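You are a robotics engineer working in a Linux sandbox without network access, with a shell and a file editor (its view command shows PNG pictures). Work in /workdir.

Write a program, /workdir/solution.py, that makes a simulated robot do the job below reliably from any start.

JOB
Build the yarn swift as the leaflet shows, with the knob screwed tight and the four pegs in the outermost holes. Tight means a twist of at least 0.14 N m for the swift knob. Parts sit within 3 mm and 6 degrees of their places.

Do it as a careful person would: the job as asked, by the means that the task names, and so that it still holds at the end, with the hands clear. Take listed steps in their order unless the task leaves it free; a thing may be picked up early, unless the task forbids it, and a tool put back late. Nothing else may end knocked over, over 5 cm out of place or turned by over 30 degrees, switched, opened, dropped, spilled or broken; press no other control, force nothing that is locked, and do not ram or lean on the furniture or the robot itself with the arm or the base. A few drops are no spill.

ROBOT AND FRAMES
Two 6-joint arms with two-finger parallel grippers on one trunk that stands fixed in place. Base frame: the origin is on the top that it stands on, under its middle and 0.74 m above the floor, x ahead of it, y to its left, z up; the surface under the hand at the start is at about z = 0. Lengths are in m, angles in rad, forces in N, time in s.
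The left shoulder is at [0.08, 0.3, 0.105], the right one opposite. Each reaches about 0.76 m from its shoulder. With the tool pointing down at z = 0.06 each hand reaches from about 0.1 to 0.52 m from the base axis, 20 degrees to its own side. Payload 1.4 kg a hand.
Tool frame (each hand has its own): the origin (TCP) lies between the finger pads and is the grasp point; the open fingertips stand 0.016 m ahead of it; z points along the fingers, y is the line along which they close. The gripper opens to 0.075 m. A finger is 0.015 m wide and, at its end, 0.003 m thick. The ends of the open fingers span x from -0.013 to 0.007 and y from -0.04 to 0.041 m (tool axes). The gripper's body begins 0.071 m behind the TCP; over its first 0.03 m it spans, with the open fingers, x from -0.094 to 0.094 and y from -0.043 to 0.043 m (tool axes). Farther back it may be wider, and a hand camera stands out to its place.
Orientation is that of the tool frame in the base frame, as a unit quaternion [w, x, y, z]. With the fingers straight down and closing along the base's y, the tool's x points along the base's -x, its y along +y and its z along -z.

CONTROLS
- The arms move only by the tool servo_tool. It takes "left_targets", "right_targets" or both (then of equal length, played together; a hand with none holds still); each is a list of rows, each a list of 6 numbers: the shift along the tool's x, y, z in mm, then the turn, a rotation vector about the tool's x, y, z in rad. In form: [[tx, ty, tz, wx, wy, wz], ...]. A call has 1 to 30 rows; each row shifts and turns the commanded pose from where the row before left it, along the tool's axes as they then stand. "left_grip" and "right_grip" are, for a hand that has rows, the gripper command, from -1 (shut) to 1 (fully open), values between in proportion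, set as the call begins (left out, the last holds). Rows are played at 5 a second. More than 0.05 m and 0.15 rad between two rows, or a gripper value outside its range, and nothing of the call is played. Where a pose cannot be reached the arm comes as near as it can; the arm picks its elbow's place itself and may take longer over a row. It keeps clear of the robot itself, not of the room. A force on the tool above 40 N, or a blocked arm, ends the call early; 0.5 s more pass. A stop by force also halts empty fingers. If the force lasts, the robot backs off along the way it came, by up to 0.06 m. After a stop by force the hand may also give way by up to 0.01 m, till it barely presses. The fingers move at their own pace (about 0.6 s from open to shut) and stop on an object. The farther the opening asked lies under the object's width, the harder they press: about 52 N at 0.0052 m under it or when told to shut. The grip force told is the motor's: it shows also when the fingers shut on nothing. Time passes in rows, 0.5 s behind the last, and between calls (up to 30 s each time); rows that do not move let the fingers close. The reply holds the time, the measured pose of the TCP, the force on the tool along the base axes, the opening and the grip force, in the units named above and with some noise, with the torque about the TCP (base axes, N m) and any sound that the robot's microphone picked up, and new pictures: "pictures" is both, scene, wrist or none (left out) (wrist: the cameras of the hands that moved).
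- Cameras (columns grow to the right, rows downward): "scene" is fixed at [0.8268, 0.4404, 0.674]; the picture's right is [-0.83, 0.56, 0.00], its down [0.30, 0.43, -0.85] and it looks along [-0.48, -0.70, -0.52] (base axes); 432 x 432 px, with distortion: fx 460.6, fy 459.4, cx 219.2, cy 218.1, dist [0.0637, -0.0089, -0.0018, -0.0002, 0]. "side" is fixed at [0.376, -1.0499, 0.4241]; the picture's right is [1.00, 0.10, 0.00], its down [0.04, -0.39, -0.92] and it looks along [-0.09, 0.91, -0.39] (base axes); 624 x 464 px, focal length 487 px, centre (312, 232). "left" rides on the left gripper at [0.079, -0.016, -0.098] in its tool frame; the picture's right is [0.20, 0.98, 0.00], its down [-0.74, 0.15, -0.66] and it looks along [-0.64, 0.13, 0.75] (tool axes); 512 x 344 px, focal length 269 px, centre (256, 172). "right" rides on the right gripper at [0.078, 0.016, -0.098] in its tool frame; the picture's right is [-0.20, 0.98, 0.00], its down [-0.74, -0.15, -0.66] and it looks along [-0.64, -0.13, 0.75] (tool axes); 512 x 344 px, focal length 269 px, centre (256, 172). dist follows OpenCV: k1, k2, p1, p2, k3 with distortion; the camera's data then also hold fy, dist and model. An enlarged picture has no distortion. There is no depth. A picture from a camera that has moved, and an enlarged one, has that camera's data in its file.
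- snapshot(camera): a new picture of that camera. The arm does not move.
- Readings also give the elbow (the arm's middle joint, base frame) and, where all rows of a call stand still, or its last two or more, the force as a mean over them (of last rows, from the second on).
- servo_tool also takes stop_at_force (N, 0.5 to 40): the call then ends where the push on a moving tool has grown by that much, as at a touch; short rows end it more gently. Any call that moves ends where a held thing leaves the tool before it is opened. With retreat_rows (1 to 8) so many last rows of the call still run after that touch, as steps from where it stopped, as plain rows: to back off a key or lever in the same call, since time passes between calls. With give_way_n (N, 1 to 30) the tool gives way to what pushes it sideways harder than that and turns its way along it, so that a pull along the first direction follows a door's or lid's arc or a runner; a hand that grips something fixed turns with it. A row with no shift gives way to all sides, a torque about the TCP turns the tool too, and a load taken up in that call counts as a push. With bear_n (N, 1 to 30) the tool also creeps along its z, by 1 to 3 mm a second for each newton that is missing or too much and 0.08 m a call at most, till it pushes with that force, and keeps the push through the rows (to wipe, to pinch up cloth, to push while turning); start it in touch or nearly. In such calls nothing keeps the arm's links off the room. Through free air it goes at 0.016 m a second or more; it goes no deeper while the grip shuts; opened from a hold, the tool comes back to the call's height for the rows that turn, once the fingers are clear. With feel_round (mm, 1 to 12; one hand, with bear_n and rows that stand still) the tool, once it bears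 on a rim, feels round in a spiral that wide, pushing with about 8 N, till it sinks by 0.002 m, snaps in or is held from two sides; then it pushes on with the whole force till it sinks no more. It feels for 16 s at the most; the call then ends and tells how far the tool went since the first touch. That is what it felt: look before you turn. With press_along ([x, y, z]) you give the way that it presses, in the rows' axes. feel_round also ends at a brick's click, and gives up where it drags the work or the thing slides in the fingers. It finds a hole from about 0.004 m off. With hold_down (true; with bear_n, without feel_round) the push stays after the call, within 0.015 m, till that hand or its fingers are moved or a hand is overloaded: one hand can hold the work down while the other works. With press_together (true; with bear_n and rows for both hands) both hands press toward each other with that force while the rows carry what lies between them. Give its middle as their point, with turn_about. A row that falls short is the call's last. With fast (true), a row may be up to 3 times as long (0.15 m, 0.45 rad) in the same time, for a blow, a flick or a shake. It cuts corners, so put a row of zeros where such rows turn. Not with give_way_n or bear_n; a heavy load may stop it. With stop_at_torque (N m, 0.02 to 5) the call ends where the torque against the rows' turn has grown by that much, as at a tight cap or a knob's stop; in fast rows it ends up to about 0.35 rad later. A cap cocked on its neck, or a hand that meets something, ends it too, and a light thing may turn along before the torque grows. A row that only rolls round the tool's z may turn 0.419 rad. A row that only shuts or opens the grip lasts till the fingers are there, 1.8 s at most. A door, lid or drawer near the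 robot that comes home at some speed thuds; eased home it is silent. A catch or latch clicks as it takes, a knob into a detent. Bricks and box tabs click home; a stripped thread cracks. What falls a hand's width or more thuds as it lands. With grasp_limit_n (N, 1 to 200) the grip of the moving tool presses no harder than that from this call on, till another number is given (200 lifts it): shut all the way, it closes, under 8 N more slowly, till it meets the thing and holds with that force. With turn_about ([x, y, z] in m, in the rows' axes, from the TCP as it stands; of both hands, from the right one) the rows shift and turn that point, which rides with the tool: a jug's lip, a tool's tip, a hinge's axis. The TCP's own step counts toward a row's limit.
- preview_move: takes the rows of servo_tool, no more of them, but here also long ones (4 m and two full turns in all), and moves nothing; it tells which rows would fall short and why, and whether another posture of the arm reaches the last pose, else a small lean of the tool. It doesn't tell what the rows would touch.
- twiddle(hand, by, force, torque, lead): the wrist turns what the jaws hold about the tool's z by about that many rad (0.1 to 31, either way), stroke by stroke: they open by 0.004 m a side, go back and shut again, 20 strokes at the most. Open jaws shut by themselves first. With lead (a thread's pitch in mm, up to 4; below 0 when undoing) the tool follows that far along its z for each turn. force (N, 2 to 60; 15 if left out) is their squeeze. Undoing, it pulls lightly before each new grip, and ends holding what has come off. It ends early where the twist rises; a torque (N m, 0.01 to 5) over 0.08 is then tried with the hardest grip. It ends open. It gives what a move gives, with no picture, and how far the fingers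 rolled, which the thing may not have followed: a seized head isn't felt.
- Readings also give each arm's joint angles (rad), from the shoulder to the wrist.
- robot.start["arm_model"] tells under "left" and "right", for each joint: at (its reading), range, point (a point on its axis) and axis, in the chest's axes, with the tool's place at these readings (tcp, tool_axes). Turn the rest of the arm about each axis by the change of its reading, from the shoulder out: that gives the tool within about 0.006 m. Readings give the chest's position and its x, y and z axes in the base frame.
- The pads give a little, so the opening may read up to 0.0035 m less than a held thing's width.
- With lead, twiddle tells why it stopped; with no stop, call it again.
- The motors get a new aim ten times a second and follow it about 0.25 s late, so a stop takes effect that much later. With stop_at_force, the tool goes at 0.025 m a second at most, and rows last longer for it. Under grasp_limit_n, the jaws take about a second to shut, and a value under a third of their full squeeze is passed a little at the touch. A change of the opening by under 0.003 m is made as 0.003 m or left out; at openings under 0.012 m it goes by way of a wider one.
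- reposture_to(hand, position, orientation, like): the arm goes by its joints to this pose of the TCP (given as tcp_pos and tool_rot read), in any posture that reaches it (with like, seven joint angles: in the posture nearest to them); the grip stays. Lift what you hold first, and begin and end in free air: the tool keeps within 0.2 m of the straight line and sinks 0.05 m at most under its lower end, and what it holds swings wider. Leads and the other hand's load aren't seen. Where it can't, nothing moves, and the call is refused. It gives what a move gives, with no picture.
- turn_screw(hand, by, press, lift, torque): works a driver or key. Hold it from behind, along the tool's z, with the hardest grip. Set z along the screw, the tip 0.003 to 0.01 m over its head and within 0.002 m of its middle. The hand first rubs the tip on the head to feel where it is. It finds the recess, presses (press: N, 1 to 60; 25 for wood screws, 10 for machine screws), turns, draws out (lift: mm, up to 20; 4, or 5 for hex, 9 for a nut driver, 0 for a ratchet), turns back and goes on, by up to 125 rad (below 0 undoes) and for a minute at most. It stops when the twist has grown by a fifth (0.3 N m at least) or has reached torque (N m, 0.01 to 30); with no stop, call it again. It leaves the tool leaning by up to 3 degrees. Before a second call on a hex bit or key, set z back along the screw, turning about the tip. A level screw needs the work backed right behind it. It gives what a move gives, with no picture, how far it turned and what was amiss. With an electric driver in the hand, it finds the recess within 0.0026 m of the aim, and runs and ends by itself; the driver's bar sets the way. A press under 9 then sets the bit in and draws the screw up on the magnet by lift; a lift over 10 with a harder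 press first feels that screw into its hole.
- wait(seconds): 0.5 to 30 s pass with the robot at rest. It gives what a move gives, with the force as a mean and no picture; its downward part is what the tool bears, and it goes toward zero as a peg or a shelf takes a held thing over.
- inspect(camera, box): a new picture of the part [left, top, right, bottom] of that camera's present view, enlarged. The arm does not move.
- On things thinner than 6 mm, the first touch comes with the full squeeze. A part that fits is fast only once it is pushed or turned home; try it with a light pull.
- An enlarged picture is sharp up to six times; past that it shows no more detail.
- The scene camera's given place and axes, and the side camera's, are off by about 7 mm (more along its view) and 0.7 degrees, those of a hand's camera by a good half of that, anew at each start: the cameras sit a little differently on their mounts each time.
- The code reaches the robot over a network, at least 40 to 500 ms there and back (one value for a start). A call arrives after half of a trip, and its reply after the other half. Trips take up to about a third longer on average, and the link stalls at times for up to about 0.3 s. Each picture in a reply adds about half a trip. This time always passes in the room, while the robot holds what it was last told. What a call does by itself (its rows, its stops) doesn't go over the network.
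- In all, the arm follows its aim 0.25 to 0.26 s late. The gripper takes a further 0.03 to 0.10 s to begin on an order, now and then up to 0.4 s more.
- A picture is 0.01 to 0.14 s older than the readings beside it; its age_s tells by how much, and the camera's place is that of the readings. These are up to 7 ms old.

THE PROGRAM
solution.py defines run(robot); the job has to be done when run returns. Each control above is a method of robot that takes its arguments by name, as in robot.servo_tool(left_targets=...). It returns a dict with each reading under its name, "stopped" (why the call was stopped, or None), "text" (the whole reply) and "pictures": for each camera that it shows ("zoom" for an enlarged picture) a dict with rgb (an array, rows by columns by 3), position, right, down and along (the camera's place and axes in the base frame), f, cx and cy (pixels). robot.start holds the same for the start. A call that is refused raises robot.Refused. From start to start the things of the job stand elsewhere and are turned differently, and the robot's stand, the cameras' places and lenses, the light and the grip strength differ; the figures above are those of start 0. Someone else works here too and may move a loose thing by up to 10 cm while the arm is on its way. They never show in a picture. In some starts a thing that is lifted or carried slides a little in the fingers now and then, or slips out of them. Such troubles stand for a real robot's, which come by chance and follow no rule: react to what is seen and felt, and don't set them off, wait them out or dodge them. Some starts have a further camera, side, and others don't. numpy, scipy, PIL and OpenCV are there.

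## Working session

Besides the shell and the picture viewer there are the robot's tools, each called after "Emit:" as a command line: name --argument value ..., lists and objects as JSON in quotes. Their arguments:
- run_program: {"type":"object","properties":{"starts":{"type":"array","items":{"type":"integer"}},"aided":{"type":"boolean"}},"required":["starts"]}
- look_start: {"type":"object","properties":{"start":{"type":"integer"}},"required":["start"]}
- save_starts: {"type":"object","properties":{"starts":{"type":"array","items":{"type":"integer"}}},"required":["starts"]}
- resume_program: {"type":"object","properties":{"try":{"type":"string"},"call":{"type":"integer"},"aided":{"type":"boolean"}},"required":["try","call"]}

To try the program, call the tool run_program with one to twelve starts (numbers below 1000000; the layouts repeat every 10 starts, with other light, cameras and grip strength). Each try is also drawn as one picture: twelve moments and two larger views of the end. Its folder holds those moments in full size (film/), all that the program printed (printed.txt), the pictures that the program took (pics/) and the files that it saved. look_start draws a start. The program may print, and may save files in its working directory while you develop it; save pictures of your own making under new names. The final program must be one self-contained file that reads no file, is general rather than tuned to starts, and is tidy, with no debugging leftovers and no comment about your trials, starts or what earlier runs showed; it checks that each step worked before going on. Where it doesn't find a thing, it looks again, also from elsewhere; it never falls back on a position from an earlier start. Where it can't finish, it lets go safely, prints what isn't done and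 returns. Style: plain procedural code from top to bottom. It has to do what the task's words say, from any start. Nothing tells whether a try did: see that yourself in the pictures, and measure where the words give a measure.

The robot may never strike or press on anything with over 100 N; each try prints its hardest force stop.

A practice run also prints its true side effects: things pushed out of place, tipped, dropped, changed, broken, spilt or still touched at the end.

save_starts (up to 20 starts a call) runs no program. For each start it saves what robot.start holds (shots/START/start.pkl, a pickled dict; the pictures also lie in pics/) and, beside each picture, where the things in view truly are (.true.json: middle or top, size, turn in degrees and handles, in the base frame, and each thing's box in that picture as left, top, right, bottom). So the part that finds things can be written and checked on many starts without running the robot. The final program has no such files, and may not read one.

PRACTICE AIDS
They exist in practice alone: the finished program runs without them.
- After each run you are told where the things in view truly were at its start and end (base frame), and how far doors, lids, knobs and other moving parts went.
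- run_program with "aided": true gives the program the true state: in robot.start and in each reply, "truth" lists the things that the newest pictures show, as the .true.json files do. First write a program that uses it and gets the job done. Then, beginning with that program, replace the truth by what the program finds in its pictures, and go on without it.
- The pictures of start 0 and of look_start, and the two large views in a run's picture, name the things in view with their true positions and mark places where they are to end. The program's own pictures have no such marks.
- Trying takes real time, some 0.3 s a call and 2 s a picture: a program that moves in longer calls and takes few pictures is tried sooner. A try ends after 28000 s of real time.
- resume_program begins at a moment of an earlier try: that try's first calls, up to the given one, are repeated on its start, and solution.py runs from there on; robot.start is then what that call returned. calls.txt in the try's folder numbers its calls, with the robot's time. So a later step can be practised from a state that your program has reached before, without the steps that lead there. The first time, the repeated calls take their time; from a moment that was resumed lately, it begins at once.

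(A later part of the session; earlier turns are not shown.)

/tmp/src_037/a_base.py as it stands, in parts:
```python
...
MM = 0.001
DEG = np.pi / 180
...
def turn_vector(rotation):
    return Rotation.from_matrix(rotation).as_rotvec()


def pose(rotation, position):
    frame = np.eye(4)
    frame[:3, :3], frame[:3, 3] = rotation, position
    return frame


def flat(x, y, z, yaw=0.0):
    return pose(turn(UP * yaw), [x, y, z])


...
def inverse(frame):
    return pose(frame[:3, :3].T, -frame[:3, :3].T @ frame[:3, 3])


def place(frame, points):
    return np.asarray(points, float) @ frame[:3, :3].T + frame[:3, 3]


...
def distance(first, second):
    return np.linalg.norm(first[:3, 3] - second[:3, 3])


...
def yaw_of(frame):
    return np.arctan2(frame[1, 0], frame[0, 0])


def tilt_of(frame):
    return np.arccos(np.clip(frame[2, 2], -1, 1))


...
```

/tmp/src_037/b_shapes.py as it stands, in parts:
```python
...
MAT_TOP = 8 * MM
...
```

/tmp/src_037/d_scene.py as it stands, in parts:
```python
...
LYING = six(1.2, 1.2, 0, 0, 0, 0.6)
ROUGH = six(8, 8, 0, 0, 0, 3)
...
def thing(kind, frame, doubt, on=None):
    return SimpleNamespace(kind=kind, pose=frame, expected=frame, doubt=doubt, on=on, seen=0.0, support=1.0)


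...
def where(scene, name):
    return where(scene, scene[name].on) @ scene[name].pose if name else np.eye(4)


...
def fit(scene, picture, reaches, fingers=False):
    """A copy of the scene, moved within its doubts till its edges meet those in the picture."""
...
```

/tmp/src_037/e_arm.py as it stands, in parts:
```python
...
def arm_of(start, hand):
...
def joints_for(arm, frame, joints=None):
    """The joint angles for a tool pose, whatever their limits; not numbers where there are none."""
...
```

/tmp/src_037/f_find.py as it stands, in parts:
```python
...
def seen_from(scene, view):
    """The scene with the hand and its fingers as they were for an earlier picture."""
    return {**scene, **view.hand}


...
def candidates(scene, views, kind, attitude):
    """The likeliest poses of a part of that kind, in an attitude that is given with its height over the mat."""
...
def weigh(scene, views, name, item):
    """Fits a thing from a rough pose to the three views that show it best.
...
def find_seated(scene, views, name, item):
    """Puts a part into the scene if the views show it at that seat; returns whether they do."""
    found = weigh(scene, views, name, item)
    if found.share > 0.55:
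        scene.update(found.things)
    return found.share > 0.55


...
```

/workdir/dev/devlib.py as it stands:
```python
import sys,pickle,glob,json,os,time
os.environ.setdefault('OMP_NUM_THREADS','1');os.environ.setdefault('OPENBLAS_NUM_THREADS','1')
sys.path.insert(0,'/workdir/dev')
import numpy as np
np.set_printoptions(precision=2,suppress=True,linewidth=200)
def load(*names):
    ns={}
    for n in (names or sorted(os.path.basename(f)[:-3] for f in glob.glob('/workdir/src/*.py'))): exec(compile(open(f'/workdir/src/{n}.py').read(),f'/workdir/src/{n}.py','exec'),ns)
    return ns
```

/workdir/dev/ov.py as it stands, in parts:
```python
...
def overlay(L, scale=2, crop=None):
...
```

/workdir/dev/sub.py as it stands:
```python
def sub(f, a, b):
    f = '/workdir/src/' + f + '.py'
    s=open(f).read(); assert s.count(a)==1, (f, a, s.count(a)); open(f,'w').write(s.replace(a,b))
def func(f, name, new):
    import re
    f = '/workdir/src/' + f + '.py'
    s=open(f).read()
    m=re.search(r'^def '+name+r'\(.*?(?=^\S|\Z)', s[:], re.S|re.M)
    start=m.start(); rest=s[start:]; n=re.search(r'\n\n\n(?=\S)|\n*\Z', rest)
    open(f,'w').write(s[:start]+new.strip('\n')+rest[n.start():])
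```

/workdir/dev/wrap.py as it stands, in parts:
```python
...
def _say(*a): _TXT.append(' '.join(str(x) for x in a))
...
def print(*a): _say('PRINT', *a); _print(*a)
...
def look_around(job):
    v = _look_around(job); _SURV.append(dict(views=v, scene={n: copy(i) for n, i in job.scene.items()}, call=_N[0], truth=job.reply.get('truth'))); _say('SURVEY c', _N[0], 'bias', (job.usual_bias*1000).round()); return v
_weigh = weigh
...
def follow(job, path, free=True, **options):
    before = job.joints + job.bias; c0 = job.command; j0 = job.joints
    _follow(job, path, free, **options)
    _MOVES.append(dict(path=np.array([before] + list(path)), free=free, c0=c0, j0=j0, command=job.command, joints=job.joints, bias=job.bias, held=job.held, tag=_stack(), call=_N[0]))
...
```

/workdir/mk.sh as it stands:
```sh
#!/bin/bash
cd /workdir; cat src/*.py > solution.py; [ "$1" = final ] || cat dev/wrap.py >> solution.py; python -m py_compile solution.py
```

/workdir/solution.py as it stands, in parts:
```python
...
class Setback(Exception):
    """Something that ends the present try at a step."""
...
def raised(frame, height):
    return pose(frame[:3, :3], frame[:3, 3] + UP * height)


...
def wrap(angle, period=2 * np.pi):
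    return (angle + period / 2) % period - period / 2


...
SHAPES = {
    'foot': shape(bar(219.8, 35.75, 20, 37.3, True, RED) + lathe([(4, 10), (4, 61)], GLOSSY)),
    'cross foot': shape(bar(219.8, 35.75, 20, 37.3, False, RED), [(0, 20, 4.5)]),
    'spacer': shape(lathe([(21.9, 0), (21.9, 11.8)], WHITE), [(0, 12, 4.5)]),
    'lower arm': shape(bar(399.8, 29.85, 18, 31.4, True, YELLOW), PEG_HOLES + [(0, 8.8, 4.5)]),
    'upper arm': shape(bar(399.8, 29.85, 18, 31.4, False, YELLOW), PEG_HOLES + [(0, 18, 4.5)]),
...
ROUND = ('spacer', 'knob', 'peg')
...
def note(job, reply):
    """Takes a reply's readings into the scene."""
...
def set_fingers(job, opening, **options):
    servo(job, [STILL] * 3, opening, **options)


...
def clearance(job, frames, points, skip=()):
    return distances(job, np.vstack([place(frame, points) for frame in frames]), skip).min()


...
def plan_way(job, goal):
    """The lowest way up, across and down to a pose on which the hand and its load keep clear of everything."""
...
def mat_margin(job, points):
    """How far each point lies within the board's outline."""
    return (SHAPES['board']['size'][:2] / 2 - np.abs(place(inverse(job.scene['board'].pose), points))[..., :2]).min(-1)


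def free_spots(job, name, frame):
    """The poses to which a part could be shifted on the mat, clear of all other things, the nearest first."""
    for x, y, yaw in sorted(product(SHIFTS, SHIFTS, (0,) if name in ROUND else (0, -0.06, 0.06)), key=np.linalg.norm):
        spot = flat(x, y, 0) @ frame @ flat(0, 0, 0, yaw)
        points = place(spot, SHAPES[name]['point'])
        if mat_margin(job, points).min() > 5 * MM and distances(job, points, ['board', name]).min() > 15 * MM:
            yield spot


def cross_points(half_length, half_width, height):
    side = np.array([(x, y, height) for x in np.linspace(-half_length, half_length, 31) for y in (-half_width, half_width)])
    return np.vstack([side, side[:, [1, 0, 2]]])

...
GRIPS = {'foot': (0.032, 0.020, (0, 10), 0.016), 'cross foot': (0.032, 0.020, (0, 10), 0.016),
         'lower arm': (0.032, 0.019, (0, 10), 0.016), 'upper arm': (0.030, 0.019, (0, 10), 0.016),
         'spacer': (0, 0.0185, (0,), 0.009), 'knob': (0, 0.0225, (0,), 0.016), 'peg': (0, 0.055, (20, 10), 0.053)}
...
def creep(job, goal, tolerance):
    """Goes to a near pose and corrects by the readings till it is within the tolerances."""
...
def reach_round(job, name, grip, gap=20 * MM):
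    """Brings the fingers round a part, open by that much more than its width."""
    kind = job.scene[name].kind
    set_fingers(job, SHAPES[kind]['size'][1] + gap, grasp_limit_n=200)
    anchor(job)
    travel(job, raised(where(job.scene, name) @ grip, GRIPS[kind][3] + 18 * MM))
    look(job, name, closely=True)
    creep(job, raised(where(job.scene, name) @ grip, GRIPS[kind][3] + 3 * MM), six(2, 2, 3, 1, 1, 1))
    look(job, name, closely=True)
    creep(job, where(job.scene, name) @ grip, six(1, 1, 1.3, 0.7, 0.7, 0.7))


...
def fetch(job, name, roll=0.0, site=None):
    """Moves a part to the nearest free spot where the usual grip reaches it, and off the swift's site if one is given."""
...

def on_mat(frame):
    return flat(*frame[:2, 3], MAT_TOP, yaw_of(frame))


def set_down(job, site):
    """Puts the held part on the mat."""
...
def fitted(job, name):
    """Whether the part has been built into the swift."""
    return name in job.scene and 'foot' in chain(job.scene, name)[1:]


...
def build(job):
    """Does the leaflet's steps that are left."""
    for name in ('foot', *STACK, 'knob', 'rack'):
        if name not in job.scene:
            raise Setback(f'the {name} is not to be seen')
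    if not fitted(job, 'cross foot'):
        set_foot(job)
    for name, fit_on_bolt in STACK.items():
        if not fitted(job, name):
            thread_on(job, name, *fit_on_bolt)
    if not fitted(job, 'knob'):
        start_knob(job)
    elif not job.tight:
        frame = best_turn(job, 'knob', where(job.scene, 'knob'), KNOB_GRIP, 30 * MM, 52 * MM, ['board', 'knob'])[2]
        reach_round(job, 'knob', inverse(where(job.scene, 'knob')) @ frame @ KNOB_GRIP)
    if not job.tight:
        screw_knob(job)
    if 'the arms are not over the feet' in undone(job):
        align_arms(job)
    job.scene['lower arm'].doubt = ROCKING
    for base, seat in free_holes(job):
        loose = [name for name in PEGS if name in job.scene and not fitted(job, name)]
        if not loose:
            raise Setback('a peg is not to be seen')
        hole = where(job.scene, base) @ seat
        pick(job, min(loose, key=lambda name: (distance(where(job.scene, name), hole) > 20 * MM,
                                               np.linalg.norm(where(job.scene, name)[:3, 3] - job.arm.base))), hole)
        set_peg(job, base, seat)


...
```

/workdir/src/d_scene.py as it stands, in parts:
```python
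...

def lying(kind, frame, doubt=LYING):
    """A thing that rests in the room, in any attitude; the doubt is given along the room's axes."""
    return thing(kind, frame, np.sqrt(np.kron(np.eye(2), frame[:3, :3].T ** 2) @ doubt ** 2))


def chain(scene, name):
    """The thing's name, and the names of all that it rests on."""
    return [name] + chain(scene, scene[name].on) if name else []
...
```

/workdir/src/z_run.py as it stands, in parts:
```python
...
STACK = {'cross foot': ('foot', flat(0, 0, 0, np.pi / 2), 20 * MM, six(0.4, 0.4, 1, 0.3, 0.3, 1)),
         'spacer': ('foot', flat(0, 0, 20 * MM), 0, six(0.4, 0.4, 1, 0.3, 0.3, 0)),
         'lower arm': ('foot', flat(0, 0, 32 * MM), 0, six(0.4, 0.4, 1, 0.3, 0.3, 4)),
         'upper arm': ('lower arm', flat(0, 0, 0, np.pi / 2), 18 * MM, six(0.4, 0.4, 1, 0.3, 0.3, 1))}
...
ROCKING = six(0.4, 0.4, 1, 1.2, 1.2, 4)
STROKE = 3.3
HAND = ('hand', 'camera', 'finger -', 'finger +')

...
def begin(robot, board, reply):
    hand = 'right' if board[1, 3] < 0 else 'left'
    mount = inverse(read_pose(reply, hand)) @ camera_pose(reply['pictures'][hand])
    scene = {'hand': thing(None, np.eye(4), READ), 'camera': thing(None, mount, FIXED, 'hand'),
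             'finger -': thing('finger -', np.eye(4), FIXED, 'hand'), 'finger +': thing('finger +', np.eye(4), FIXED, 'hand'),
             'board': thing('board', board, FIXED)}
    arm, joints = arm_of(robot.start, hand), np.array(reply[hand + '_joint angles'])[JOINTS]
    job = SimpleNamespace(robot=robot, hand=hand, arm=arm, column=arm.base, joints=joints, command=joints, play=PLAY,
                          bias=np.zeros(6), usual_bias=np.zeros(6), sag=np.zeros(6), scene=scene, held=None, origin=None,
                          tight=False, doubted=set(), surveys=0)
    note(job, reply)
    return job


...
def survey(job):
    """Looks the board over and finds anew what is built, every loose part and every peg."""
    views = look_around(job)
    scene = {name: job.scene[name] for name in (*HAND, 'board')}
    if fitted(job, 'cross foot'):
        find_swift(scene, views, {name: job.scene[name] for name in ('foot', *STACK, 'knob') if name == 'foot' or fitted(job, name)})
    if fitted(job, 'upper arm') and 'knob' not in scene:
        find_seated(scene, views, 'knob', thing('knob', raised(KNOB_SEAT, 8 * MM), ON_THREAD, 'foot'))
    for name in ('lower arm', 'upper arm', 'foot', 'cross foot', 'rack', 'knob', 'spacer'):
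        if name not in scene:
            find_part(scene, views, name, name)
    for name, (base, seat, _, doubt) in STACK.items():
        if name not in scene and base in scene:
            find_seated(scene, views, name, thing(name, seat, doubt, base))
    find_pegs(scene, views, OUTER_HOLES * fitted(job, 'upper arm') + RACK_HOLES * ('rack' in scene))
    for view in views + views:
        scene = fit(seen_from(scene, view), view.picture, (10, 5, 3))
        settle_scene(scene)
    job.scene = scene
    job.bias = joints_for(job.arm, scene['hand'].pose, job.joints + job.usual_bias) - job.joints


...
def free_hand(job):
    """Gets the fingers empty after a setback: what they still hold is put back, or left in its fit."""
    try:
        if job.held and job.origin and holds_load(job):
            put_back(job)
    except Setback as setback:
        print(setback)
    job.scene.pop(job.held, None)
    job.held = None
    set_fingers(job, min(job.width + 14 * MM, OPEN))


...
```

```bash
cd /workdir && cat > dev/t43.py <<'E'
import sys, pickle, glob, numpy as np
sys.path.insert(0,'/workdir/dev')
from ov import *
np.set_printoptions(precision=1,suppress=True,linewidth=200)
tot=0
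for d in sorted(glob.glob('runs/0[23]*')):
    if d<'runs/027': continue
    try: st,LOG,calls=pickle.load(open(d+'/log.pkl','rb'))
    except Exception as e: continue
    out=[]; tot+=1
    for i,(a,b) in enumerate(zip(LOG,LOG[1:])):
        h=b['held']
        if not h or h not in a['scene'] or h not in b['scene']: continue
        if not b['tag'].startswith(('take','pick','carry_to')): continue
        pa=inverse(a['scene']['hand'].pose)@where(a['scene'],h); pb=b['scene'][h].pose
        sh=(pb[:3,3]-pa[:3,3])*1000; ang=turn_vector(pb[:3,:3]@pa[:3,:3].T)/DEG
        tc=(place(pb@inverse(pa),[0,0,0.008])-[0,0,0.008])*1000
        if np.abs(tc).max()>2.5 or np.abs(ang[:2]).max()>3: out.append(f"   #{i+1} {b['tag'][:8]} {h} t={calls[b['call']-1][2]['clock']} shift {tc} turn {ang}")
    for i,(n,k,r) in enumerate(calls):
        if r.get('stopped') and 'left the tool' in r['stopped']:
            held=[L for L in LOG if L['call']<=i][-1]
            out.append(f"   OUT c{i+1} {held['held']} {held['tag'][:10]} t={r['clock']} z={r['right_tcp_pos'][2]} {r['stopped'][:18]} of {len(k['right_targets'])}")
    if out: print(d); print('\n'.join(out))
print(tot)
E
python dev/t43.py
```

```text
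runs/028_start0
   #10 pick<thr cross foot t=111.2 shift [-1.6  0.9 14.1] turn [ 0.1 -2.5 -0.5]
   #117 pick<set peg 1 t=1044.0 shift [-5.7 -0.5  5.8] turn [-0.2 12.   0.1]
   OUT c50 cross foot pick<threa t=112.8 z=0.0538 stopped in row 1 ( of 30
runs/029_start0
   #33 carry_to spacer t=195.4 shift [-3.1 -0.1  1.5] turn [ 0.  -1.2 -0. ]
runs/030_start1
   #11 carry_to cross foot t=121.8 shift [-0.7 -0.1  1.9] turn [-0.  -4.   0.1]
   #36 carry_to cross foot t=500.3 shift [1.1 0.1 1.1] turn [-0.1 -3.2  0. ]
   OUT c90 cross foot pick<threa t=228.2 z=0.0965 stopped in row 7 ( of 30
   OUT c120 cross foot pick<threa t=307.6 z=0.087 stopped in row 7 ( of 28
   OUT c271 cross foot pick<threa t=690.7 z=0.0866 stopped in row 6 ( of 28
runs/030_start14
   OUT c123 None pick<threa t=230.0 z=0.0482 stopped in row 6 ( of 7
runs/030_start9
   #10 pick<thr cross foot t=112.0 shift [ 0.8  0.6 12.5] turn [0.1 0.6 0.3]
runs/032_start1
   OUT c141 lower arm pick<threa t=251.7 z=0.1049 stopped in row 7 ( of 27
runs/032_start14
   #12 carry_to cross foot t=190.6 shift [0.2 0.2 0.3] turn [-0. -3. -0.]
runs/032_start16
   #11 carry_to cross foot t=126.3 shift [ 0.8  0.4 -0. ] turn [-0.  -3.4 -0.1]
runs/034_start17
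   #11 carry_to cross foot t=120.7 shift [-0.2  0.1  1.6] turn [-0.  -3.9  0.2]
runs/037_start20
   #55 carry_to upper arm t=313.4 shift [0.5 0.  3.1] turn [-0.1 -3.7 -0.5]
runs/039_start100
   #150 take<pic peg 1 t=907.9 shift [2.7 0.1 4.7] turn [-0.  -0.3  0. ]
   #151 carry_to peg 1 t=913.2 shift [-3.4 -0.4 -2.4] turn [-0.1  0.2  0. ]
runs/039_start106
   #4 carry_to foot t=113.0 shift [0.1 0.1 0.8] turn [-0.  -3.3  0.2]
runs/039_start109
   OUT c129 None take<pick< t=252.7 z=0.0465 stopped in row 6 ( of 7
   OUT c167 lower arm take<pick< t=350.6 z=0.1044 stopped in row 19  of 25
67
```

```bash
cd /workdir && sed -n 81,130p runs/039_start109/log.txt | cut -c1-160; python - <<'E'
import pickle, numpy as np, cv2
S=pickle.load(open('runs/039_start109/surv.pkl','rb'))[2]
ims=[v.picture['rgb'][...,::-1] for v in S['views']]
cv2.imwrite('/tmp/o.png',np.vstack([np.hstack([ims[i] for i in r]) for r in ((1,2,3),(5,8,9))]))
E
python - <<'E'
import pickle
st,LOG,calls=pickle.load(open('/workdir/runs/037_start20/log.pkl','rb'))
for t in st['truth'][:5]: print(t)
E
```

```text
SURVEY c 193 bias [ -1. -20.  22.  14.   1. -28.]
      weigh foot as foot: 79% 2037 at [ 228. -323.    8.] -50.1
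      weigh foot as foot: 79% 2042 at [ 228. -323.    8.] -50.1
      weigh lower arm as lower arm: 72% 1202 at [ 419. -337.    8.] -89.6
      weigh lower arm as upper arm: 87% 1861 at [ 419. -337.    8.] -89.7
      weigh lower arm as lower arm: 45% -290 at [ 302. -337.    8.] 120.8
      weigh lower arm as lower arm: 37% -671 at [ 319. -365.    8.] 120.8
      weigh lower arm as lower arm: 40% -405 at [207. -81.   8.] -179.7
      weigh upper arm as upper arm: 87% 1861 at [ 419. -337.    8.] -89.7
      weigh upper arm as lower arm: 72% 1202 at [ 419. -337.    8.] -89.6
      weigh rack as rack: 85% 1012 at [297. -78.   8.] -179.8
      weigh knob as knob: 31% -118 at [295. -48.   8.] 90.2
      weigh knob as knob: 28% -214 at [366. -50.   8.] 90.3
      weigh knob as knob: 19% -368 at [377. -39.   8.] 90.3
      weigh knob as knob: 20% -336 at [417. -50.   8.] 90.3
      weigh lower arm as lower arm: 8% -2480 at [ 0. -0. 32.] 4.4
      weigh peg 1 as peg: 95% 414 at [-83.  -0.   2.] 0.0
      weigh peg 2 as peg: 94% 377 at [-28.   0.   2.] 0.0
      weigh peg 3 as peg: 89% 242 at [27.  0.  2.] 0.0
      weigh peg 4 as peg: 92% 218 at [82. -0.  2.] 0.0
SURVEYED 12s [('board', None), ('foot', None), ('cross foot', 'foot'), ('spacer', 'foot'), ('upper arm', None), ('rack', None), ('peg 1', 'rack'), ('peg 2', 'ra
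PRINT the lower arm is not to be seen
SURVEY c 219 bias [  2. -11.  18.  10.   5. -18.]
      weigh foot as foot: 76% 1872 at [ 230. -322.    8.] -50.6
      weigh foot as foot: 76% 1852 at [ 230. -322.    8.] -50.6
      weigh lower arm as lower arm: 47% -133 at [ 297. -333.    8.] 120.4
      weigh lower arm as lower arm: 78% 1367 at [ 421. -338.    8.] 89.7
      weigh lower arm as upper arm: 94% 2045 at [ 421. -338.    8.] 89.7
      weigh lower arm as lower arm: 45% -255 at [ 311. -358.    8.] 120.3
      weigh lower arm as lower arm: 38% -518 at [394. -81.   8.] 179.7
      weigh upper arm as upper arm: 47% -157 at [ 297. -333.    8.] 120.4
      weigh upper arm as upper arm: 94% 1980 at [ 421. -338.    8.] 89.7
      weigh upper arm as lower arm: 79% 1446 at [ 421. -338.    8.] 89.7
      weigh rack as rack: 79% 915 at [302. -78.   8.] 179.7
      weigh rack as rack: 86% 1286 at [ 252. -253.    8.] 120.4
      weigh knob as knob: 20% -602 at [237. -72.   8.] 89.6
      weigh knob as knob: 32% -220 at [400. -69.   8.] 89.6
      weigh knob as knob: 24% -431 at [343. -69.   8.] 89.7
      weigh knob as knob: 17% -622 at [294. -76.   8.] 89.7
      weigh lower arm as lower arm: 4% -2515 at [-0. -0. 32.] 0.1
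      weigh peg 1 as peg: 0% -547 at [-82.  -0.   2.] -0.0
      weigh peg 1 as peg: 2% -523 at [-27.  -0.   2.] 0.0
      weigh peg 1 as peg: 1% -572 at [28.  0.  2.] 0.0
      weigh peg 1 as peg: 4% -416 at [83.  0.  2.] 0.0
      weigh peg 1 as peg: 0% -534 at [-82.  -0.  10.] -0.0
      weigh peg 1 as peg: 2% -577 at [-28.   0.  10.] 0.0
      weigh peg 1 as peg: 0% -611 at [28. -0. 10.] -0.0
      weigh peg 1 as peg: 3% -428 at [82.  0. 10.] -0.0
SURVEYED 15s [('board', None), ('foot', None), ('cross foot', 'foot'), ('spacer', 'foot'), ('upper arm', None), ('rack', None)] askew 
PRINT the lower arm is not to be seen
{'name': 'swift foot', 'centre': [0.233, -0.35, 0.038], 'size': [0.22, 0.036, 0.06], 'yaw': 90.0, 'tilt': 0, 'foot_top_z': [0.008, 0.069]}
{'name': 'cross foot', 'centre': [0.258, -0.59, 0.018], 'size': [0.22, 0.036, 0.02], 'yaw': -180.0, 'tilt': 180, 'foot_top_z': [0.008, 0.028]}
{'name': 'nylon spacer', 'centre': [0.178, -0.515, 0.014], 'size': [0.044, 0.042, 0.012], 'yaw': -90.0, 'tilt': 0, 'foot_top_z': [0.008, 0.02]}
{'name': 'swift arm', 'centre': [0.363, -0.335, 0.017], 'size': [0.4, 0.03, 0.018], 'yaw': 90.0, 'tilt': 0, 'foot_top_z': [0.008, 0.026]}
{'name': 'swift arm', 'centre': [0.426, -0.335, 0.017], 'size': [0.4, 0.03, 0.018], 'yaw': 90.0, 'tilt': 180, 'foot_top_z': [0.008, 0.026]}
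```

View /tmp/o.png

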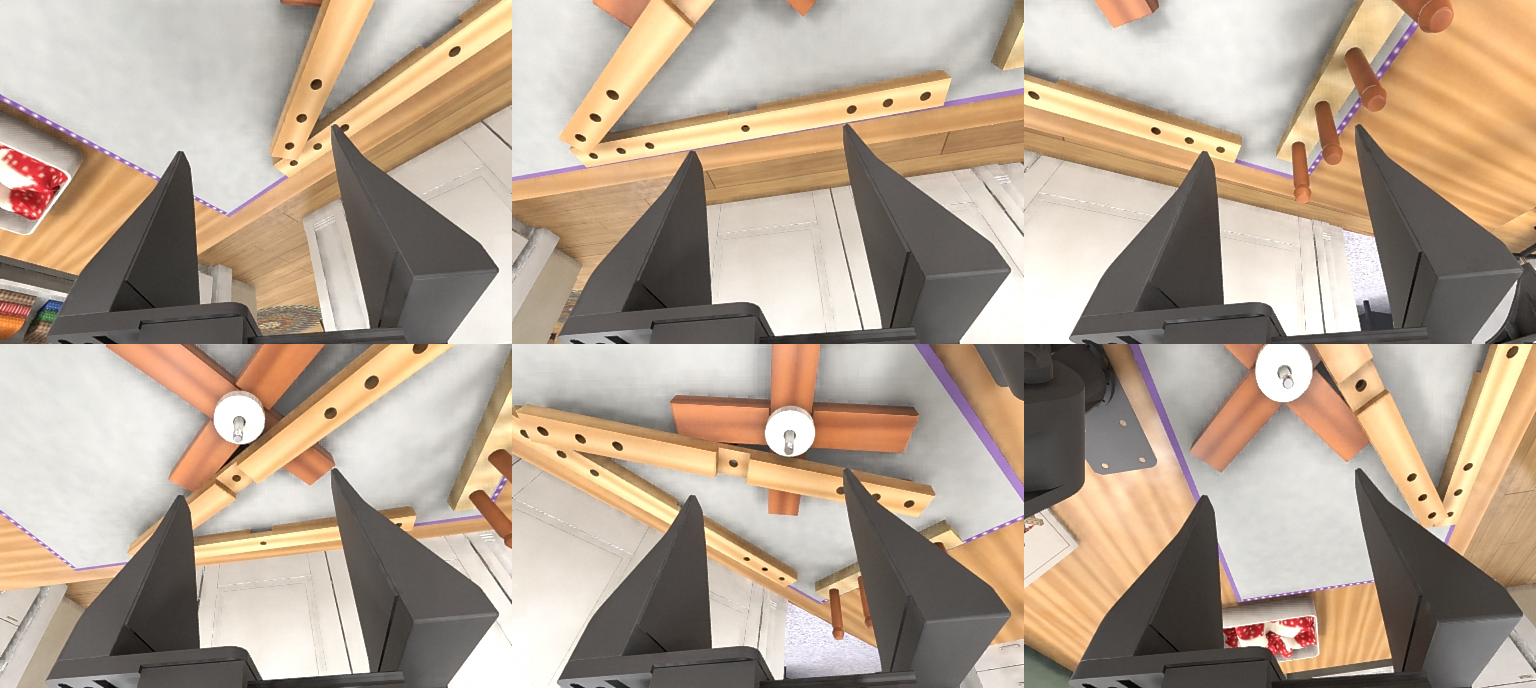

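```bash
cd /workdir && cp -r src /tmp/src_039 && python - <<'E'
import sys; sys.path.insert(0,'dev')
from sub import *
func('d_scene','lying','''
def lying(kind, frame, doubt=LYING):
    """A thing that rests in the room; unless it is flat on the mat, its height and tilt are in doubt too."""
    if frame[2, 3] > MAT_TOP + 3 * MM or tilt_of(frame) > 1.5 * DEG:
        doubt = np.maximum(doubt, np.repeat(doubt[[0, 5]], 3))
    return thing(kind, frame, doubt)
''')
func('f_find','find_part','''
def find_part(scene, views, name, heights=(0,)):
    """Puts a loose part into the scene where the views show it best, searching at those heights over the mat."""
    twin = {'foot': 'cross foot', 'cross foot': 'foot', 'lower arm': 'upper arm', 'upper arm': 'lower arm'}.get(name)
    best, others = 0.6, dict(scene)
    for height in heights:
        for frame in candidates(others, views, name, flat(0, 0, height)):
            for _ in range(2 if height else 1):
                found = weigh(others, views, name, lying(name, frame, ROUGH))
                frame = found.things[name].pose
            share = found.share - 0.05 * (height > 0)
            if share > best and (not twin or found.gain > weigh(others, views, name, lying(twin, frame, ROUGH)).gain):
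                best, scene[name] = share, lying(name, frame)
            if best > 0.8:
                return
''')
sub('z_run',"""    for name in ('lower arm', 'upper arm', 'foot', 'cross foot', 'rack', 'knob', 'spacer'):
        if name not in scene:
            find_part(scene, views, name, name)
    for name, (base, seat, _, doubt) in STACK.items():
        if name not in scene and base in scene:
            find_seated(scene, views, name, thing(name, seat, doubt, base))
""","""    if 'rack' in job.scene:
        find_seated(scene, views, 'rack', lying('rack', job.scene['rack'].pose))
    for name in sorted(('lower arm', 'upper arm', 'foot', 'cross foot', 'rack', 'knob', 'spacer'), key=lambda name: name in job.lost):
        if name not in scene:
            find_part(scene, views, name, FALLEN if name in job.lost else (0,))
    for name, (base, seat, _, doubt) in STACK.items():
        loose = name in scene and scene[name].on is None
        if base in scene and (name not in scene or loose and distance(scene[name].pose, where(scene, base) @ seat) < 4 * MM):
            find_seated(scene, views, name, thing(name, seat, doubt, base))
""")
sub('z_run',"STROKE = 3.3\n","FALLEN = np.array([0, 20, 10, 30, 40]) * MM\nSTROKE = 3.3\n")
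sub('z_run',"doubted=set(), surveys=0","doubted=set(), lost=set(), surveys=0")
sub('z_run',"""    job.scene.pop(job.held, None)
""","""    job.lost.add(job.held)
    job.scene.pop(job.held, None)
""")
E
./mk.sh; cat > dev/t44.py <<'E'
"""offline survey: run, survey number, lost names"""
import sys, pickle, time; sys.path.insert(0,'/workdir/dev')
from ov import *
np.set_printoptions(precision=1,suppress=True,linewidth=200)
g=survey.__globals__
_w=weigh
def w(scene,views,name,item):
    out=_w(scene,views,name,item); p=out.things[name].pose
    if VERB and not name.startswith('peg'): print(f'   weigh {name} as {item.kind}: {out.share*100:.0f}% {out.gain:.0f}',item.pose[:3,3]*1000,'->',p[:3,3]*1000,round(yaw_of(p)/DEG,1),p[2,:2]/DEG)
    return out
g['weigh']=w; VERB=True
def resurvey(run,k,lost=None):
    st,LOG,calls=pickle.load(open(f'runs/{run}/log.pkl','rb')); S=pickle.load(open(f'runs/{run}/surv.pkl','rb'))[k]
    L=[L for L in LOG if L['call']<=S['call']]; L=L[-1] if L else LOG[0]
    job=SimpleNamespace(arm=arm_of(st,'right'),scene=S['scene'],**L['extra']); job.joints=S['views'][-1].joints; job.held=None
    job.usual_bias=joints_for(job.arm,S['views'][-1].hand['hand'].pose,job.joints)-job.joints
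    job.lost=set(lost) if lost else S['lost']
    g['look_around']=lambda job:S['views']
    t=time.time(); survey(job); print(round(time.time()-t),'s',[(n,i.on) for n,i in job.scene.items() if n not in HAND])
    return job,S
if __name__=='__main__':
    job,S=resurvey(sys.argv[1],int(sys.argv[2]),sys.argv[3:])
    ims=[overlay(dict(picture=v.picture,scene=fit(seen_from(job.scene,v),v.picture,(10,5,3))),1) for v in S['views']]
    cv2.imwrite('/tmp/o.png',np.vstack([np.hstack([ims[i] for i in r]) for r in ((1,2,4),(5,6,7))]))
E
python dev/t44.py 039_start109 2 "lower arm"
```

```text
   weigh foot as foot: 79% 2037 [ 227.7 -323.3    8. ] -> [ 227.9 -323.2    8. ] -50.1 [-0. -0.]
   weigh foot as foot: 79% 2042 [ 227.9 -323.2    8. ] -> [ 227.9 -323.2    8. ] -50.1 [-0. -0.]
   weigh rack as rack: 84% 982 [297.1 -78.    8. ] -> [297.  -78.4   8. ] -179.8 [ 0. -0.]
   weigh upper arm as upper arm: 87% 1857 [ 408.8 -336.7    8. ] -> [ 419.1 -337.7    8. ] -89.7 [0. 0.]
   weigh upper arm as lower arm: 73% 1213 [ 419.1 -337.7    8. ] -> [ 419.1 -337.7    8. ] -89.7 [0. 0.]
   weigh knob as knob: 31% -118 [293.5 -49.2   8. ] -> [295.  -47.8   8. ] 90.2 [-0. -0.]
   weigh knob as knob: 28% -214 [365.5 -45.8   8. ] -> [365.6 -50.3   8. ] 90.3 [ 0. -0.]
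   weigh knob as knob: 19% -368 [365.5 -42.8   8. ] -> [376.3 -39.6   8. ] 90.3 [-0.  0.]
   weigh knob as knob: 20% -330 [422.5 -48.6   8. ] -> [416.1 -50.3   8. ] 90.3 [ 0. -0.]
   weigh lower arm as lower arm: 45% -260 [ 288.7 -322.2    8. ] -> [ 301.7 -336.3    8. ] 120.8 [0. 0.]
   weigh lower arm as lower arm: 39% -506 [ 379.4 -483.8    8. ] -> [ 382.6 -472.3    8. ] 120.7 [-0.  0.]
   weigh lower arm as lower arm: 35% -599 [ 403.6 -519.7    8. ] -> [ 412.6 -527.6    8. ] 120.8 [0. 0.]
   weigh lower arm as lower arm: 31% -739 [ 415.7 -552.6    8. ] -> [ 424.5 -547.5    8. ] 120.8 [-0.  0.]
   weigh lower arm as lower arm: 94% 3090 [ 285.8 -337.2   28. ] -> [ 289.1 -341.5   28.7] 121.2 [0.7 0.1]
   weigh lower arm as lower arm: 94% 3090 [ 289.1 -341.5   28.7] -> [ 289.1 -341.5   28.7] 121.2 [0.7 0.1]
   weigh lower arm as upper arm: 84% 2312 [ 289.1 -341.5   28.7] -> [ 289.2 -341.5   28.6] 121.2 [0.6 0.1]
13 s [('board', None), ('foot', None), ('cross foot', 'foot'), ('spacer', 'foot'), ('rack', None), ('upper arm', None), ('lower arm', None), ('peg 1', 'rack'), ('peg 2', 'rack'), ('peg 3', 'rack'), ('peg 4', 'rack')]
```

```bash
cd /workdir && python - <<'E'
import sys; sys.path.insert(0,'dev')
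from sub import *
func('d_scene','lying','''
def off_the_mat(frame):
    return frame[2, 3] > MAT_TOP + 3 * MM or tilt_of(frame) > 1.5 * DEG


def on_mat(frame):
    return flat(*frame[:2, 3], MAT_TOP, yaw_of(frame))


def lying(kind, frame, doubt=LYING):
    """A thing that rests in the room; unless it is flat on the mat, its height and tilt are in doubt too."""
    return thing(kind, frame, np.maximum(doubt, off_the_mat(frame) * np.repeat(doubt[[0, 5]], 3)))
''')
sub('h_handle','''def on_mat(frame):
    return flat(*frame[:2, 3], MAT_TOP, yaw_of(frame))


''','')
func('g_plan','free_spots','''
def free_spots(job, name, frame):
    """The poses to which a part could be moved on the mat, clear of all other things, the nearest first."""
    square = [wrap(yaw_of(job.scene['board'].pose) - yaw_of(frame) + side, np.pi) for side in (0, np.pi / 2)]
    yaws, shifts = [0] if name in ROUND else [0, -0.06, 0.06] + square, np.arange(-20, 21) * 15 * MM
    for x, y, yaw in sorted(product(shifts, shifts, yaws), key=np.linalg.norm):
        spot = flat(x, y, 0) @ on_mat(frame) @ flat(0, 0, 0, yaw)
        points = place(spot, SHAPES[name]['point'])
        if mat_margin(job, points).min() > 5 * MM and clearance(job, [spot, raised(spot, 25 * MM)], SHAPES[name]['point'],
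                                                                ['board', name]) > 15 * MM:
            yield spot
''')
sub('h_handle',"travel(job, raised(where(job.scene, name) @ grip, GRIPS[kind][3] + 18 * MM))","travel(job, where(job.scene, name) @ raised(grip, GRIPS[kind][3] + 18 * MM))")
sub('h_handle',"creep(job, raised(where(job.scene, name) @ grip, GRIPS[kind][3] + 3 * MM), six","creep(job, where(job.scene, name) @ raised(grip, GRIPS[kind][3] + 3 * MM), six")
sub('z_run','''    """Does the leaflet's steps that are left."""
''','''    """Does the leaflet's steps that are left. A part that has fallen onto others is only laid back on the mat."""
    for name in ('foot', *STACK, 'knob'):
        if name in job.scene and not fitted(job, name) and off_the_mat(job.scene[name].pose):
            fetch(job, name)
            return
''')
E
cat > dev/exp24.py <<'E'

# ---- experiment: drop parts on the way
import os as _os
_rng = np.random.default_rng(int.from_bytes(_os.urandom(4), 'little'))
_DROPS = {'cross foot': 2, 'lower arm': 2, 'upper arm': 2}
_travel = travel
def travel(job, goal, **options):
    import sys
    kind = job.scene[job.held].kind if job.held else None
    caller = sys._getframe(2).f_code.co_name
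    if _DROPS.get(kind, 0) > 0 and caller != 'set_down':
        _DROPS[kind] -= 1
        job.bias = job.usual_bias; note(job, job.reply)
        path = plan_way(job, goal); share = _rng.uniform(0.35, 1.0)
        follow(job, path[:int(share * len(path)) + 1], free=False)
        at = where(job.scene, job.held)[:3, 3].round(3)
        set_fingers(job, job.width + 4 * MM); job.robot.wait(seconds=1.5); set_fingers(job, 0)
        shot = job.robot.snapshot(camera='scene')
        want = {'cross foot': 'cross foot', 'foot': 'swift foot', 'spacer': 'spacer', 'knob': 'knob', 'peg': 'peg'}.get(kind, 'arm')
        _say('DROP', kind, round(share, 2), at, [(t['centre'], t['yaw'], t['tilt'], t['foot_top_z']) for t in shot.get('truth', []) if want in t['name']])
        cv2.imwrite(f'drop{_N[0]}.png', shot['pictures']['scene']['rgb'][..., ::-1])
        raise Setback('dropped ' + kind)
    _travel(job, goal, **options)
def start_knob(job): raise SystemError('end of experiment')
E
sed -i "s/call=_N\[0\], truth=job.reply.get('truth')));/call=_N[0], lost=set(job.lost), truth=job.reply.get('truth')));/" dev/wrap.py; grep -c "lost=set" dev/wrap.py; ./mk.sh; cat mk.sh; cat src/*.py dev/exp24.py dev/wrap.py > solution.py
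```

```text
1
#!/bin/bash
cd /workdir; cat src/*.py > solution.py; [ "$1" = final ] || cat dev/wrap.py >> solution.py; python -m py_compile solution.py
```

Emit:
run_program --starts '[0,1,2,3,4,5]' --aided true

```text
start 0: the program ran to its end; ended at 1148 s after 418 calls; force stops 2, the hardest at 40 N; side effects: none; picture: runs/040_start0/film.png
truly, at the start (base frame, m): swift foot middle [0.233, -0.35, 0.038], turned 90.0 degrees; cross foot middle [0.258, -0.59, 0.018], turned -180.0 degrees; nylon spacer middle [0.178, -0.515, 0.014], turned -90.0 degrees; swift arm middle [0.363, -0.335, 0.017], turned 90.0 degrees; swift arm middle [0.426, -0.335, 0.017], turned 90.0 degrees; yarn peg middle [0.388, -0.075, 0.056], turned -90.0 degrees; yarn peg middle [0.333, -0.075, 0.056], turned -90.0 degrees; yarn peg middle [0.278, -0.075, 0.056], turned -90.0 degrees; yarn peg middle [0.223, -0.075, 0.056], turned -90.0 degrees; swift knob middle [0.208, -0.175, 0.02], turned -90.0 degrees; swift parts board middle [0.288, -0.35, 0.013], turned 90.0 degrees
truly, at the end (base frame, m): swift foot middle [0.226, -0.33, 0.038], turned 124.0 degrees; cross foot middle [0.241, -0.354, 0.038], turned -127.0 degrees; nylon spacer middle [0.178, -0.516, 0.014], turned -90.0 degrees; swift arm middle [0.363, -0.336, 0.017], turned 90.0 degrees; swift arm middle [0.426, -0.336, 0.017], turned 90.0 degrees; yarn peg middle [0.388, -0.076, 0.056], turned -90.0 degrees; yarn peg middle [0.333, -0.076, 0.056], turned -90.0 degrees; yarn peg middle [0.278, -0.076, 0.056], turned -90.0 degrees; yarn peg middle [0.223, -0.076, 0.056], turned -90.0 degrees; swift knob middle [0.208, -0.176, 0.02], turned -90.0 degrees; swift parts board middle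 [0.288, -0.351, 0.013], turned 90.0 degrees; yarn swift leaflet middle [-0.141, -0.308, 0.133], turned 95.0 degrees
the move was stopped: stopped in row 9 (right hand): the held thing left the tool; the commanded pose is now the measured one
the foot is not where it was
dropped cross foot
the foot is not where it was
the foot is not where it was
the foot is not where it was
the foot is not where it was
the foot is not where it was
not done: the cross foot is not on the swift; the spacer is not on the swift; the lower arm is not on the swift; the upper arm is not on the swift; the knob is not on the swift; the peg 1 is not on the swift; the peg 2 is not on the swift; the peg 3 is not on the swift; the peg 4 is not on the swift; the knob is not tight

start 1: the program ran to its end; ended at 807 s after 253 calls; force stops 0; side effects: none; picture: runs/040_start1/film.png
truly, at the start (base frame, m): swift foot middle [0.233, -0.35, 0.038], turned 90.0 degrees; cross foot middle [0.258, -0.59, 0.018], turned -180.0 degrees; nylon spacer middle [0.178, -0.515, 0.014], turned -90.0 degrees; swift arm middle [0.363, -0.335, 0.017], turned 90.0 degrees; swift arm middle [0.426, -0.335, 0.017], turned 90.0 degrees; yarn peg middle [0.388, -0.075, 0.056], turned -90.0 degrees; yarn peg middle [0.333, -0.075, 0.056], turned -90.0 degrees; yarn peg middle [0.278, -0.075, 0.056], turned -90.0 degrees; yarn peg middle [0.223, -0.075, 0.056], turned -90.0 degrees; swift knob middle [0.208, -0.175, 0.02], turned -90.0 degrees; swift parts board middle [0.288, -0.35, 0.013], turned 90.0 degrees
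truly, at the end (base frame, m): swift foot middle [0.233, -0.289, 0.038], turned 50.0 degrees; cross foot middle [0.32, -0.36, 0.037], turned 157.0 degrees; nylon spacer middle [0.178, -0.515, 0.014], turned -90.0 degrees; swift arm middle [0.363, -0.335, 0.017], turned 90.0 degrees; swift arm middle [0.426, -0.335, 0.017], turned 90.0 degrees; yarn peg middle [0.388, -0.075, 0.056], turned -90.0 degrees; yarn peg middle [0.333, -0.075, 0.056], turned -90.0 degrees; yarn peg middle [0.278, -0.075, 0.056], turned -90.0 degrees; yarn peg middle [0.223, -0.075, 0.056], turned -90.0 degrees; swift knob middle [0.208, -0.175, 0.02], turned -90.0 degrees; swift parts board middle [0.288, -0.35, 0.013], turned 90.0 degrees; yarn swift leaflet middle [-0.14, -0.317, 0.133], turned 96.0 degrees
the cross foot is not where it was
dropped cross foot
the cross foot is not to be seen
the cross foot is not to be seen
the cross foot is not to be seen
the cross foot is not to be seen
the cross foot is not to be seen
the cross foot is not to be seen
not done: the cross foot is not on the swift; the spacer is not on the swift; the lower arm is not on the swift; the upper arm is not on the swift; the knob is not on the swift; the peg 1 is not on the swift; the peg 2 is not on the swift; the peg 3 is not on the swift; the peg 4 is not on the swift; the knob is not tight

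start 2: the program ran to its end; ended at 830 s after 282 calls; force stops 0; side effects: none; picture: runs/040_start2/film.png
truly, at the start (base frame, m): swift foot middle [0.233, -0.3, 0.038], turned 90.0 degrees; cross foot middle [0.258, -0.54, 0.018], turned -180.0 degrees; nylon spacer middle [0.178, -0.465, 0.014], turned -90.0 degrees; swift arm middle [0.363, -0.285, 0.017], turned 90.0 degrees; swift arm middle [0.426, -0.285, 0.017], turned 90.0 degrees; yarn peg middle [0.388, -0.025, 0.056], turned -90.0 degrees; yarn peg middle [0.333, -0.025, 0.056], turned -90.0 degrees; yarn peg middle [0.278, -0.025, 0.056], turned -90.0 degrees; yarn peg middle [0.223, -0.025, 0.056], turned -90.0 degrees; swift knob middle [0.208, -0.125, 0.02], turned -90.0 degrees; swift parts board middle [0.288, -0.3, 0.013], turned 90.0 degrees; crate sign middle [0.179, 0.09, -0.203], turned 90.0 degrees; cross wall middle [0.211, -0.07, -0.217], turned 90.0 degrees
truly, at the end (base frame, m): swift foot middle [0.232, -0.3, 0.038], turned 44.0 degrees; cross foot middle [0.223, -0.392, 0.033], turned 153.0 degrees; nylon spacer middle [0.178, -0.465, 0.014], turned -90.0 degrees; swift arm middle [0.363, -0.285, 0.017], turned 90.0 degrees; swift arm middle [0.426, -0.285, 0.017], turned 90.0 degrees; yarn peg middle [0.388, -0.025, 0.056], turned -90.0 degrees; yarn peg middle [0.333, -0.025, 0.056], turned -90.0 degrees; yarn peg middle [0.278, -0.025, 0.056], turned -90.0 degrees; yarn peg middle [0.223, -0.025, 0.056], turned -90.0 degrees; swift knob middle [0.208, -0.125, 0.02], turned -90.0 degrees; swift parts board middle [0.288, -0.3, 0.013], turned 90.0 degrees; yarn swift leaflet middle [-0.143, -0.288, 0.133], turned 98.0 degrees; crate sign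 middle [0.179, 0.09, -0.203], turned 90.0 degrees
dropped cross foot
dropped cross foot
the cross foot is not to be seen
the foot is not to be seen
the cross foot is not to be seen
the foot is not to be seen
the cross foot is not to be seen
not done: the cross foot is not on the swift; the spacer is not on the swift; the lower arm is not on the swift; the upper arm is not on the swift; the knob is not on the swift; the peg 1 is not on the swift; the peg 2 is not on the swift; the peg 3 is not on the swift; the peg 4 is not on the swift; the knob is not tight

start 3: the program ran to its end; ended at 880 s after 282 calls; force stops 0; side effects: none; picture: runs/040_start3/film.png
truly, at the start (base frame, m): swift foot middle [0.233, -0.35, 0.038], turned 90.0 degrees; cross foot middle [0.258, -0.59, 0.018], turned 180.0 degrees; nylon spacer middle [0.178, -0.515, 0.014], turned -90.0 degrees; swift arm middle [0.363, -0.335, 0.017], turned 90.0 degrees; swift arm middle [0.426, -0.335, 0.017], turned 90.0 degrees; yarn peg middle [0.388, -0.075, 0.056], turned -90.0 degrees; yarn peg middle [0.333, -0.075, 0.056], turned -90.0 degrees; yarn peg middle [0.278, -0.075, 0.056], turned -90.0 degrees; yarn peg middle [0.223, -0.075, 0.056], turned -90.0 degrees; swift knob middle [0.208, -0.175, 0.02], turned -90.0 degrees; swift parts board middle [0.288, -0.35, 0.013], turned 90.0 degrees
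truly, at the end (base frame, m): swift foot middle [0.233, -0.322, 0.038], turned 130.0 degrees; cross foot middle [0.267, -0.348, 0.038], turned -148.0 degrees; nylon spacer middle [0.178, -0.515, 0.014], turned -90.0 degrees; swift arm middle [0.363, -0.335, 0.017], turned 90.0 degrees; swift arm middle [0.426, -0.335, 0.017], turned 90.0 degrees; yarn peg middle [0.388, -0.075, 0.056], turned -90.0 degrees; yarn peg middle [0.333, -0.075, 0.056], turned -90.0 degrees; yarn peg middle [0.278, -0.075, 0.056], turned -90.0 degrees; yarn peg middle [0.223, -0.075, 0.056], turned -90.0 degrees; swift knob middle [0.208, -0.175, 0.02], turned -90.0 degrees; swift parts board middle [0.288, -0.35, 0.013], turned 90.0 degrees; yarn swift leaflet middle [-0.143, -0.297, 0.133], turned 96.0 degrees
dropped cross foot
dropped cross foot
the cross foot is not to be seen
there is no room for the swift
there is no room for the swift
the cross foot is not to be seen
there is no room for the swift
not done: the cross foot is not on the swift; the spacer is not on the swift; the lower arm is not on the swift; the upper arm is not on the swift; the knob is not on the swift; the peg 1 is not on the swift; the peg 2 is not on the swift; the peg 3 is not on the swift; the peg 4 is not on the swift; the knob is not tight

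start 4: the program ran to its end; ended at 832 s after 287 calls; force stops 0; side effects: none; picture: runs/040_start4/film.png
truly, at the start (base frame, m): swift foot middle [0.233, -0.3, 0.038], turned 90.0 degrees; cross foot middle [0.258, -0.54, 0.018], turned -180.0 degrees; nylon spacer middle [0.178, -0.465, 0.014], turned -90.0 degrees; swift arm middle [0.363, -0.285, 0.017], turned 90.0 degrees; swift arm middle [0.426, -0.285, 0.017], turned 90.0 degrees; yarn peg middle [0.388, -0.025, 0.056], turned -90.0 degrees; yarn peg middle [0.333, -0.025, 0.056], turned -90.0 degrees; yarn peg middle [0.278, -0.025, 0.056], turned -90.0 degrees; yarn peg middle [0.223, -0.025, 0.056], turned -90.0 degrees; swift knob middle [0.208, -0.125, 0.02], turned -90.0 degrees; swift parts board middle [0.288, -0.3, 0.013], turned 90.0 degrees
truly, at the end (base frame, m): swift foot middle [0.225, -0.316, 0.038], turned 130.0 degrees; cross foot middle [0.228, -0.318, 0.036], turned -135.0 degrees; nylon spacer middle [0.178, -0.465, 0.014], turned -90.0 degrees; swift arm middle [0.363, -0.285, 0.017], turned 90.0 degrees; swift arm middle [0.426, -0.285, 0.017], turned 90.0 degrees; yarn peg middle [0.388, -0.025, 0.056], turned -90.0 degrees; yarn peg middle [0.333, -0.025, 0.056], turned -90.0 degrees; yarn peg middle [0.278, -0.025, 0.056], turned -90.0 degrees; yarn peg middle [0.223, -0.025, 0.056], turned -90.0 degrees; swift knob middle [0.208, -0.125, 0.02], turned -90.0 degrees; swift parts board middle [0.288, -0.3, 0.013], turned 90.0 degrees; yarn swift leaflet middle [-0.139, -0.277, 0.133], turned 91.0 degrees
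the foot is not where it was
dropped cross foot
dropped cross foot
the cross foot is not to be seen
the cross foot is not to be seen
the cross foot is not to be seen
the cross foot is not to be seen
not done: the cross foot is not on the swift; the spacer is not on the swift; the lower arm is not on the swift; the upper arm is not on the swift; the knob is not on the swift; the peg 1 is not on the swift; the peg 2 is not on the swift; the peg 3 is not on the swift; the peg 4 is not on the swift; the knob is not tight

start 5: the program ran to its end; ended at 1604 s after 533 calls; force stops 0; side effects: none; picture: runs/040_start5/film.png
truly, at the start (base frame, m): swift foot middle [0.233, -0.3, 0.038], turned 90.0 degrees; cross foot middle [0.258, -0.54, 0.018], turned 180.0 degrees; nylon spacer middle [0.178, -0.465, 0.014], turned -90.0 degrees; swift arm middle [0.363, -0.285, 0.017], turned 90.0 degrees; swift arm middle [0.426, -0.285, 0.017], turned 90.0 degrees; yarn peg middle [0.388, -0.025, 0.056], turned -90.0 degrees; yarn peg middle [0.333, -0.025, 0.056], turned -90.0 degrees; yarn peg middle [0.278, -0.025, 0.056], turned -90.0 degrees; yarn peg middle [0.223, -0.025, 0.056], turned -90.0 degrees; swift knob middle [0.208, -0.125, 0.02], turned -90.0 degrees; swift parts board middle [0.288, -0.3, 0.013], turned 90.0 degrees
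truly, at the end (base frame, m): swift foot middle [0.232, -0.299, 0.038], turned 44.0 degrees; cross foot middle [0.232, -0.298, 0.018], turned 134.0 degrees; nylon spacer middle [0.231, -0.299, 0.034], turned -30.0 degrees; swift arm middle [0.235, -0.299, 0.072], turned 49.0 degrees; swift arm middle [0.426, -0.285, 0.017], turned 90.0 degrees; yarn peg middle [0.388, -0.025, 0.056], turned -90.0 degrees; yarn peg middle [0.333, -0.025, 0.056], turned -90.0 degrees; yarn peg middle [0.278, -0.025, 0.056], turned -90.0 degrees; yarn peg middle [0.223, -0.025, 0.056], turned -90.0 degrees; swift knob middle [0.208, -0.125, 0.02], turned -90.0 degrees; swift parts board middle [0.288, -0.3, 0.013], turned 90.0 degrees; yarn swift leaflet middle [-0.142, -0.312, 0.133], turned 91.0 degrees
dropped cross foot
dropped cross foot
dropped lower arm
dropped lower arm
the lower arm is not to be seen
the lower arm is not to be seen
the lower arm is not to be seen
the lower arm is not to be seen
the lower arm is not to be seen
not done: the lower arm is not on the swift; the upper arm is not on the swift; the knob is not on the swift; the peg 1 is not on the swift; the peg 2 is not on the swift; the peg 3 is not on the swift; the peg 4 is not on the swift; the knob is not tight
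```

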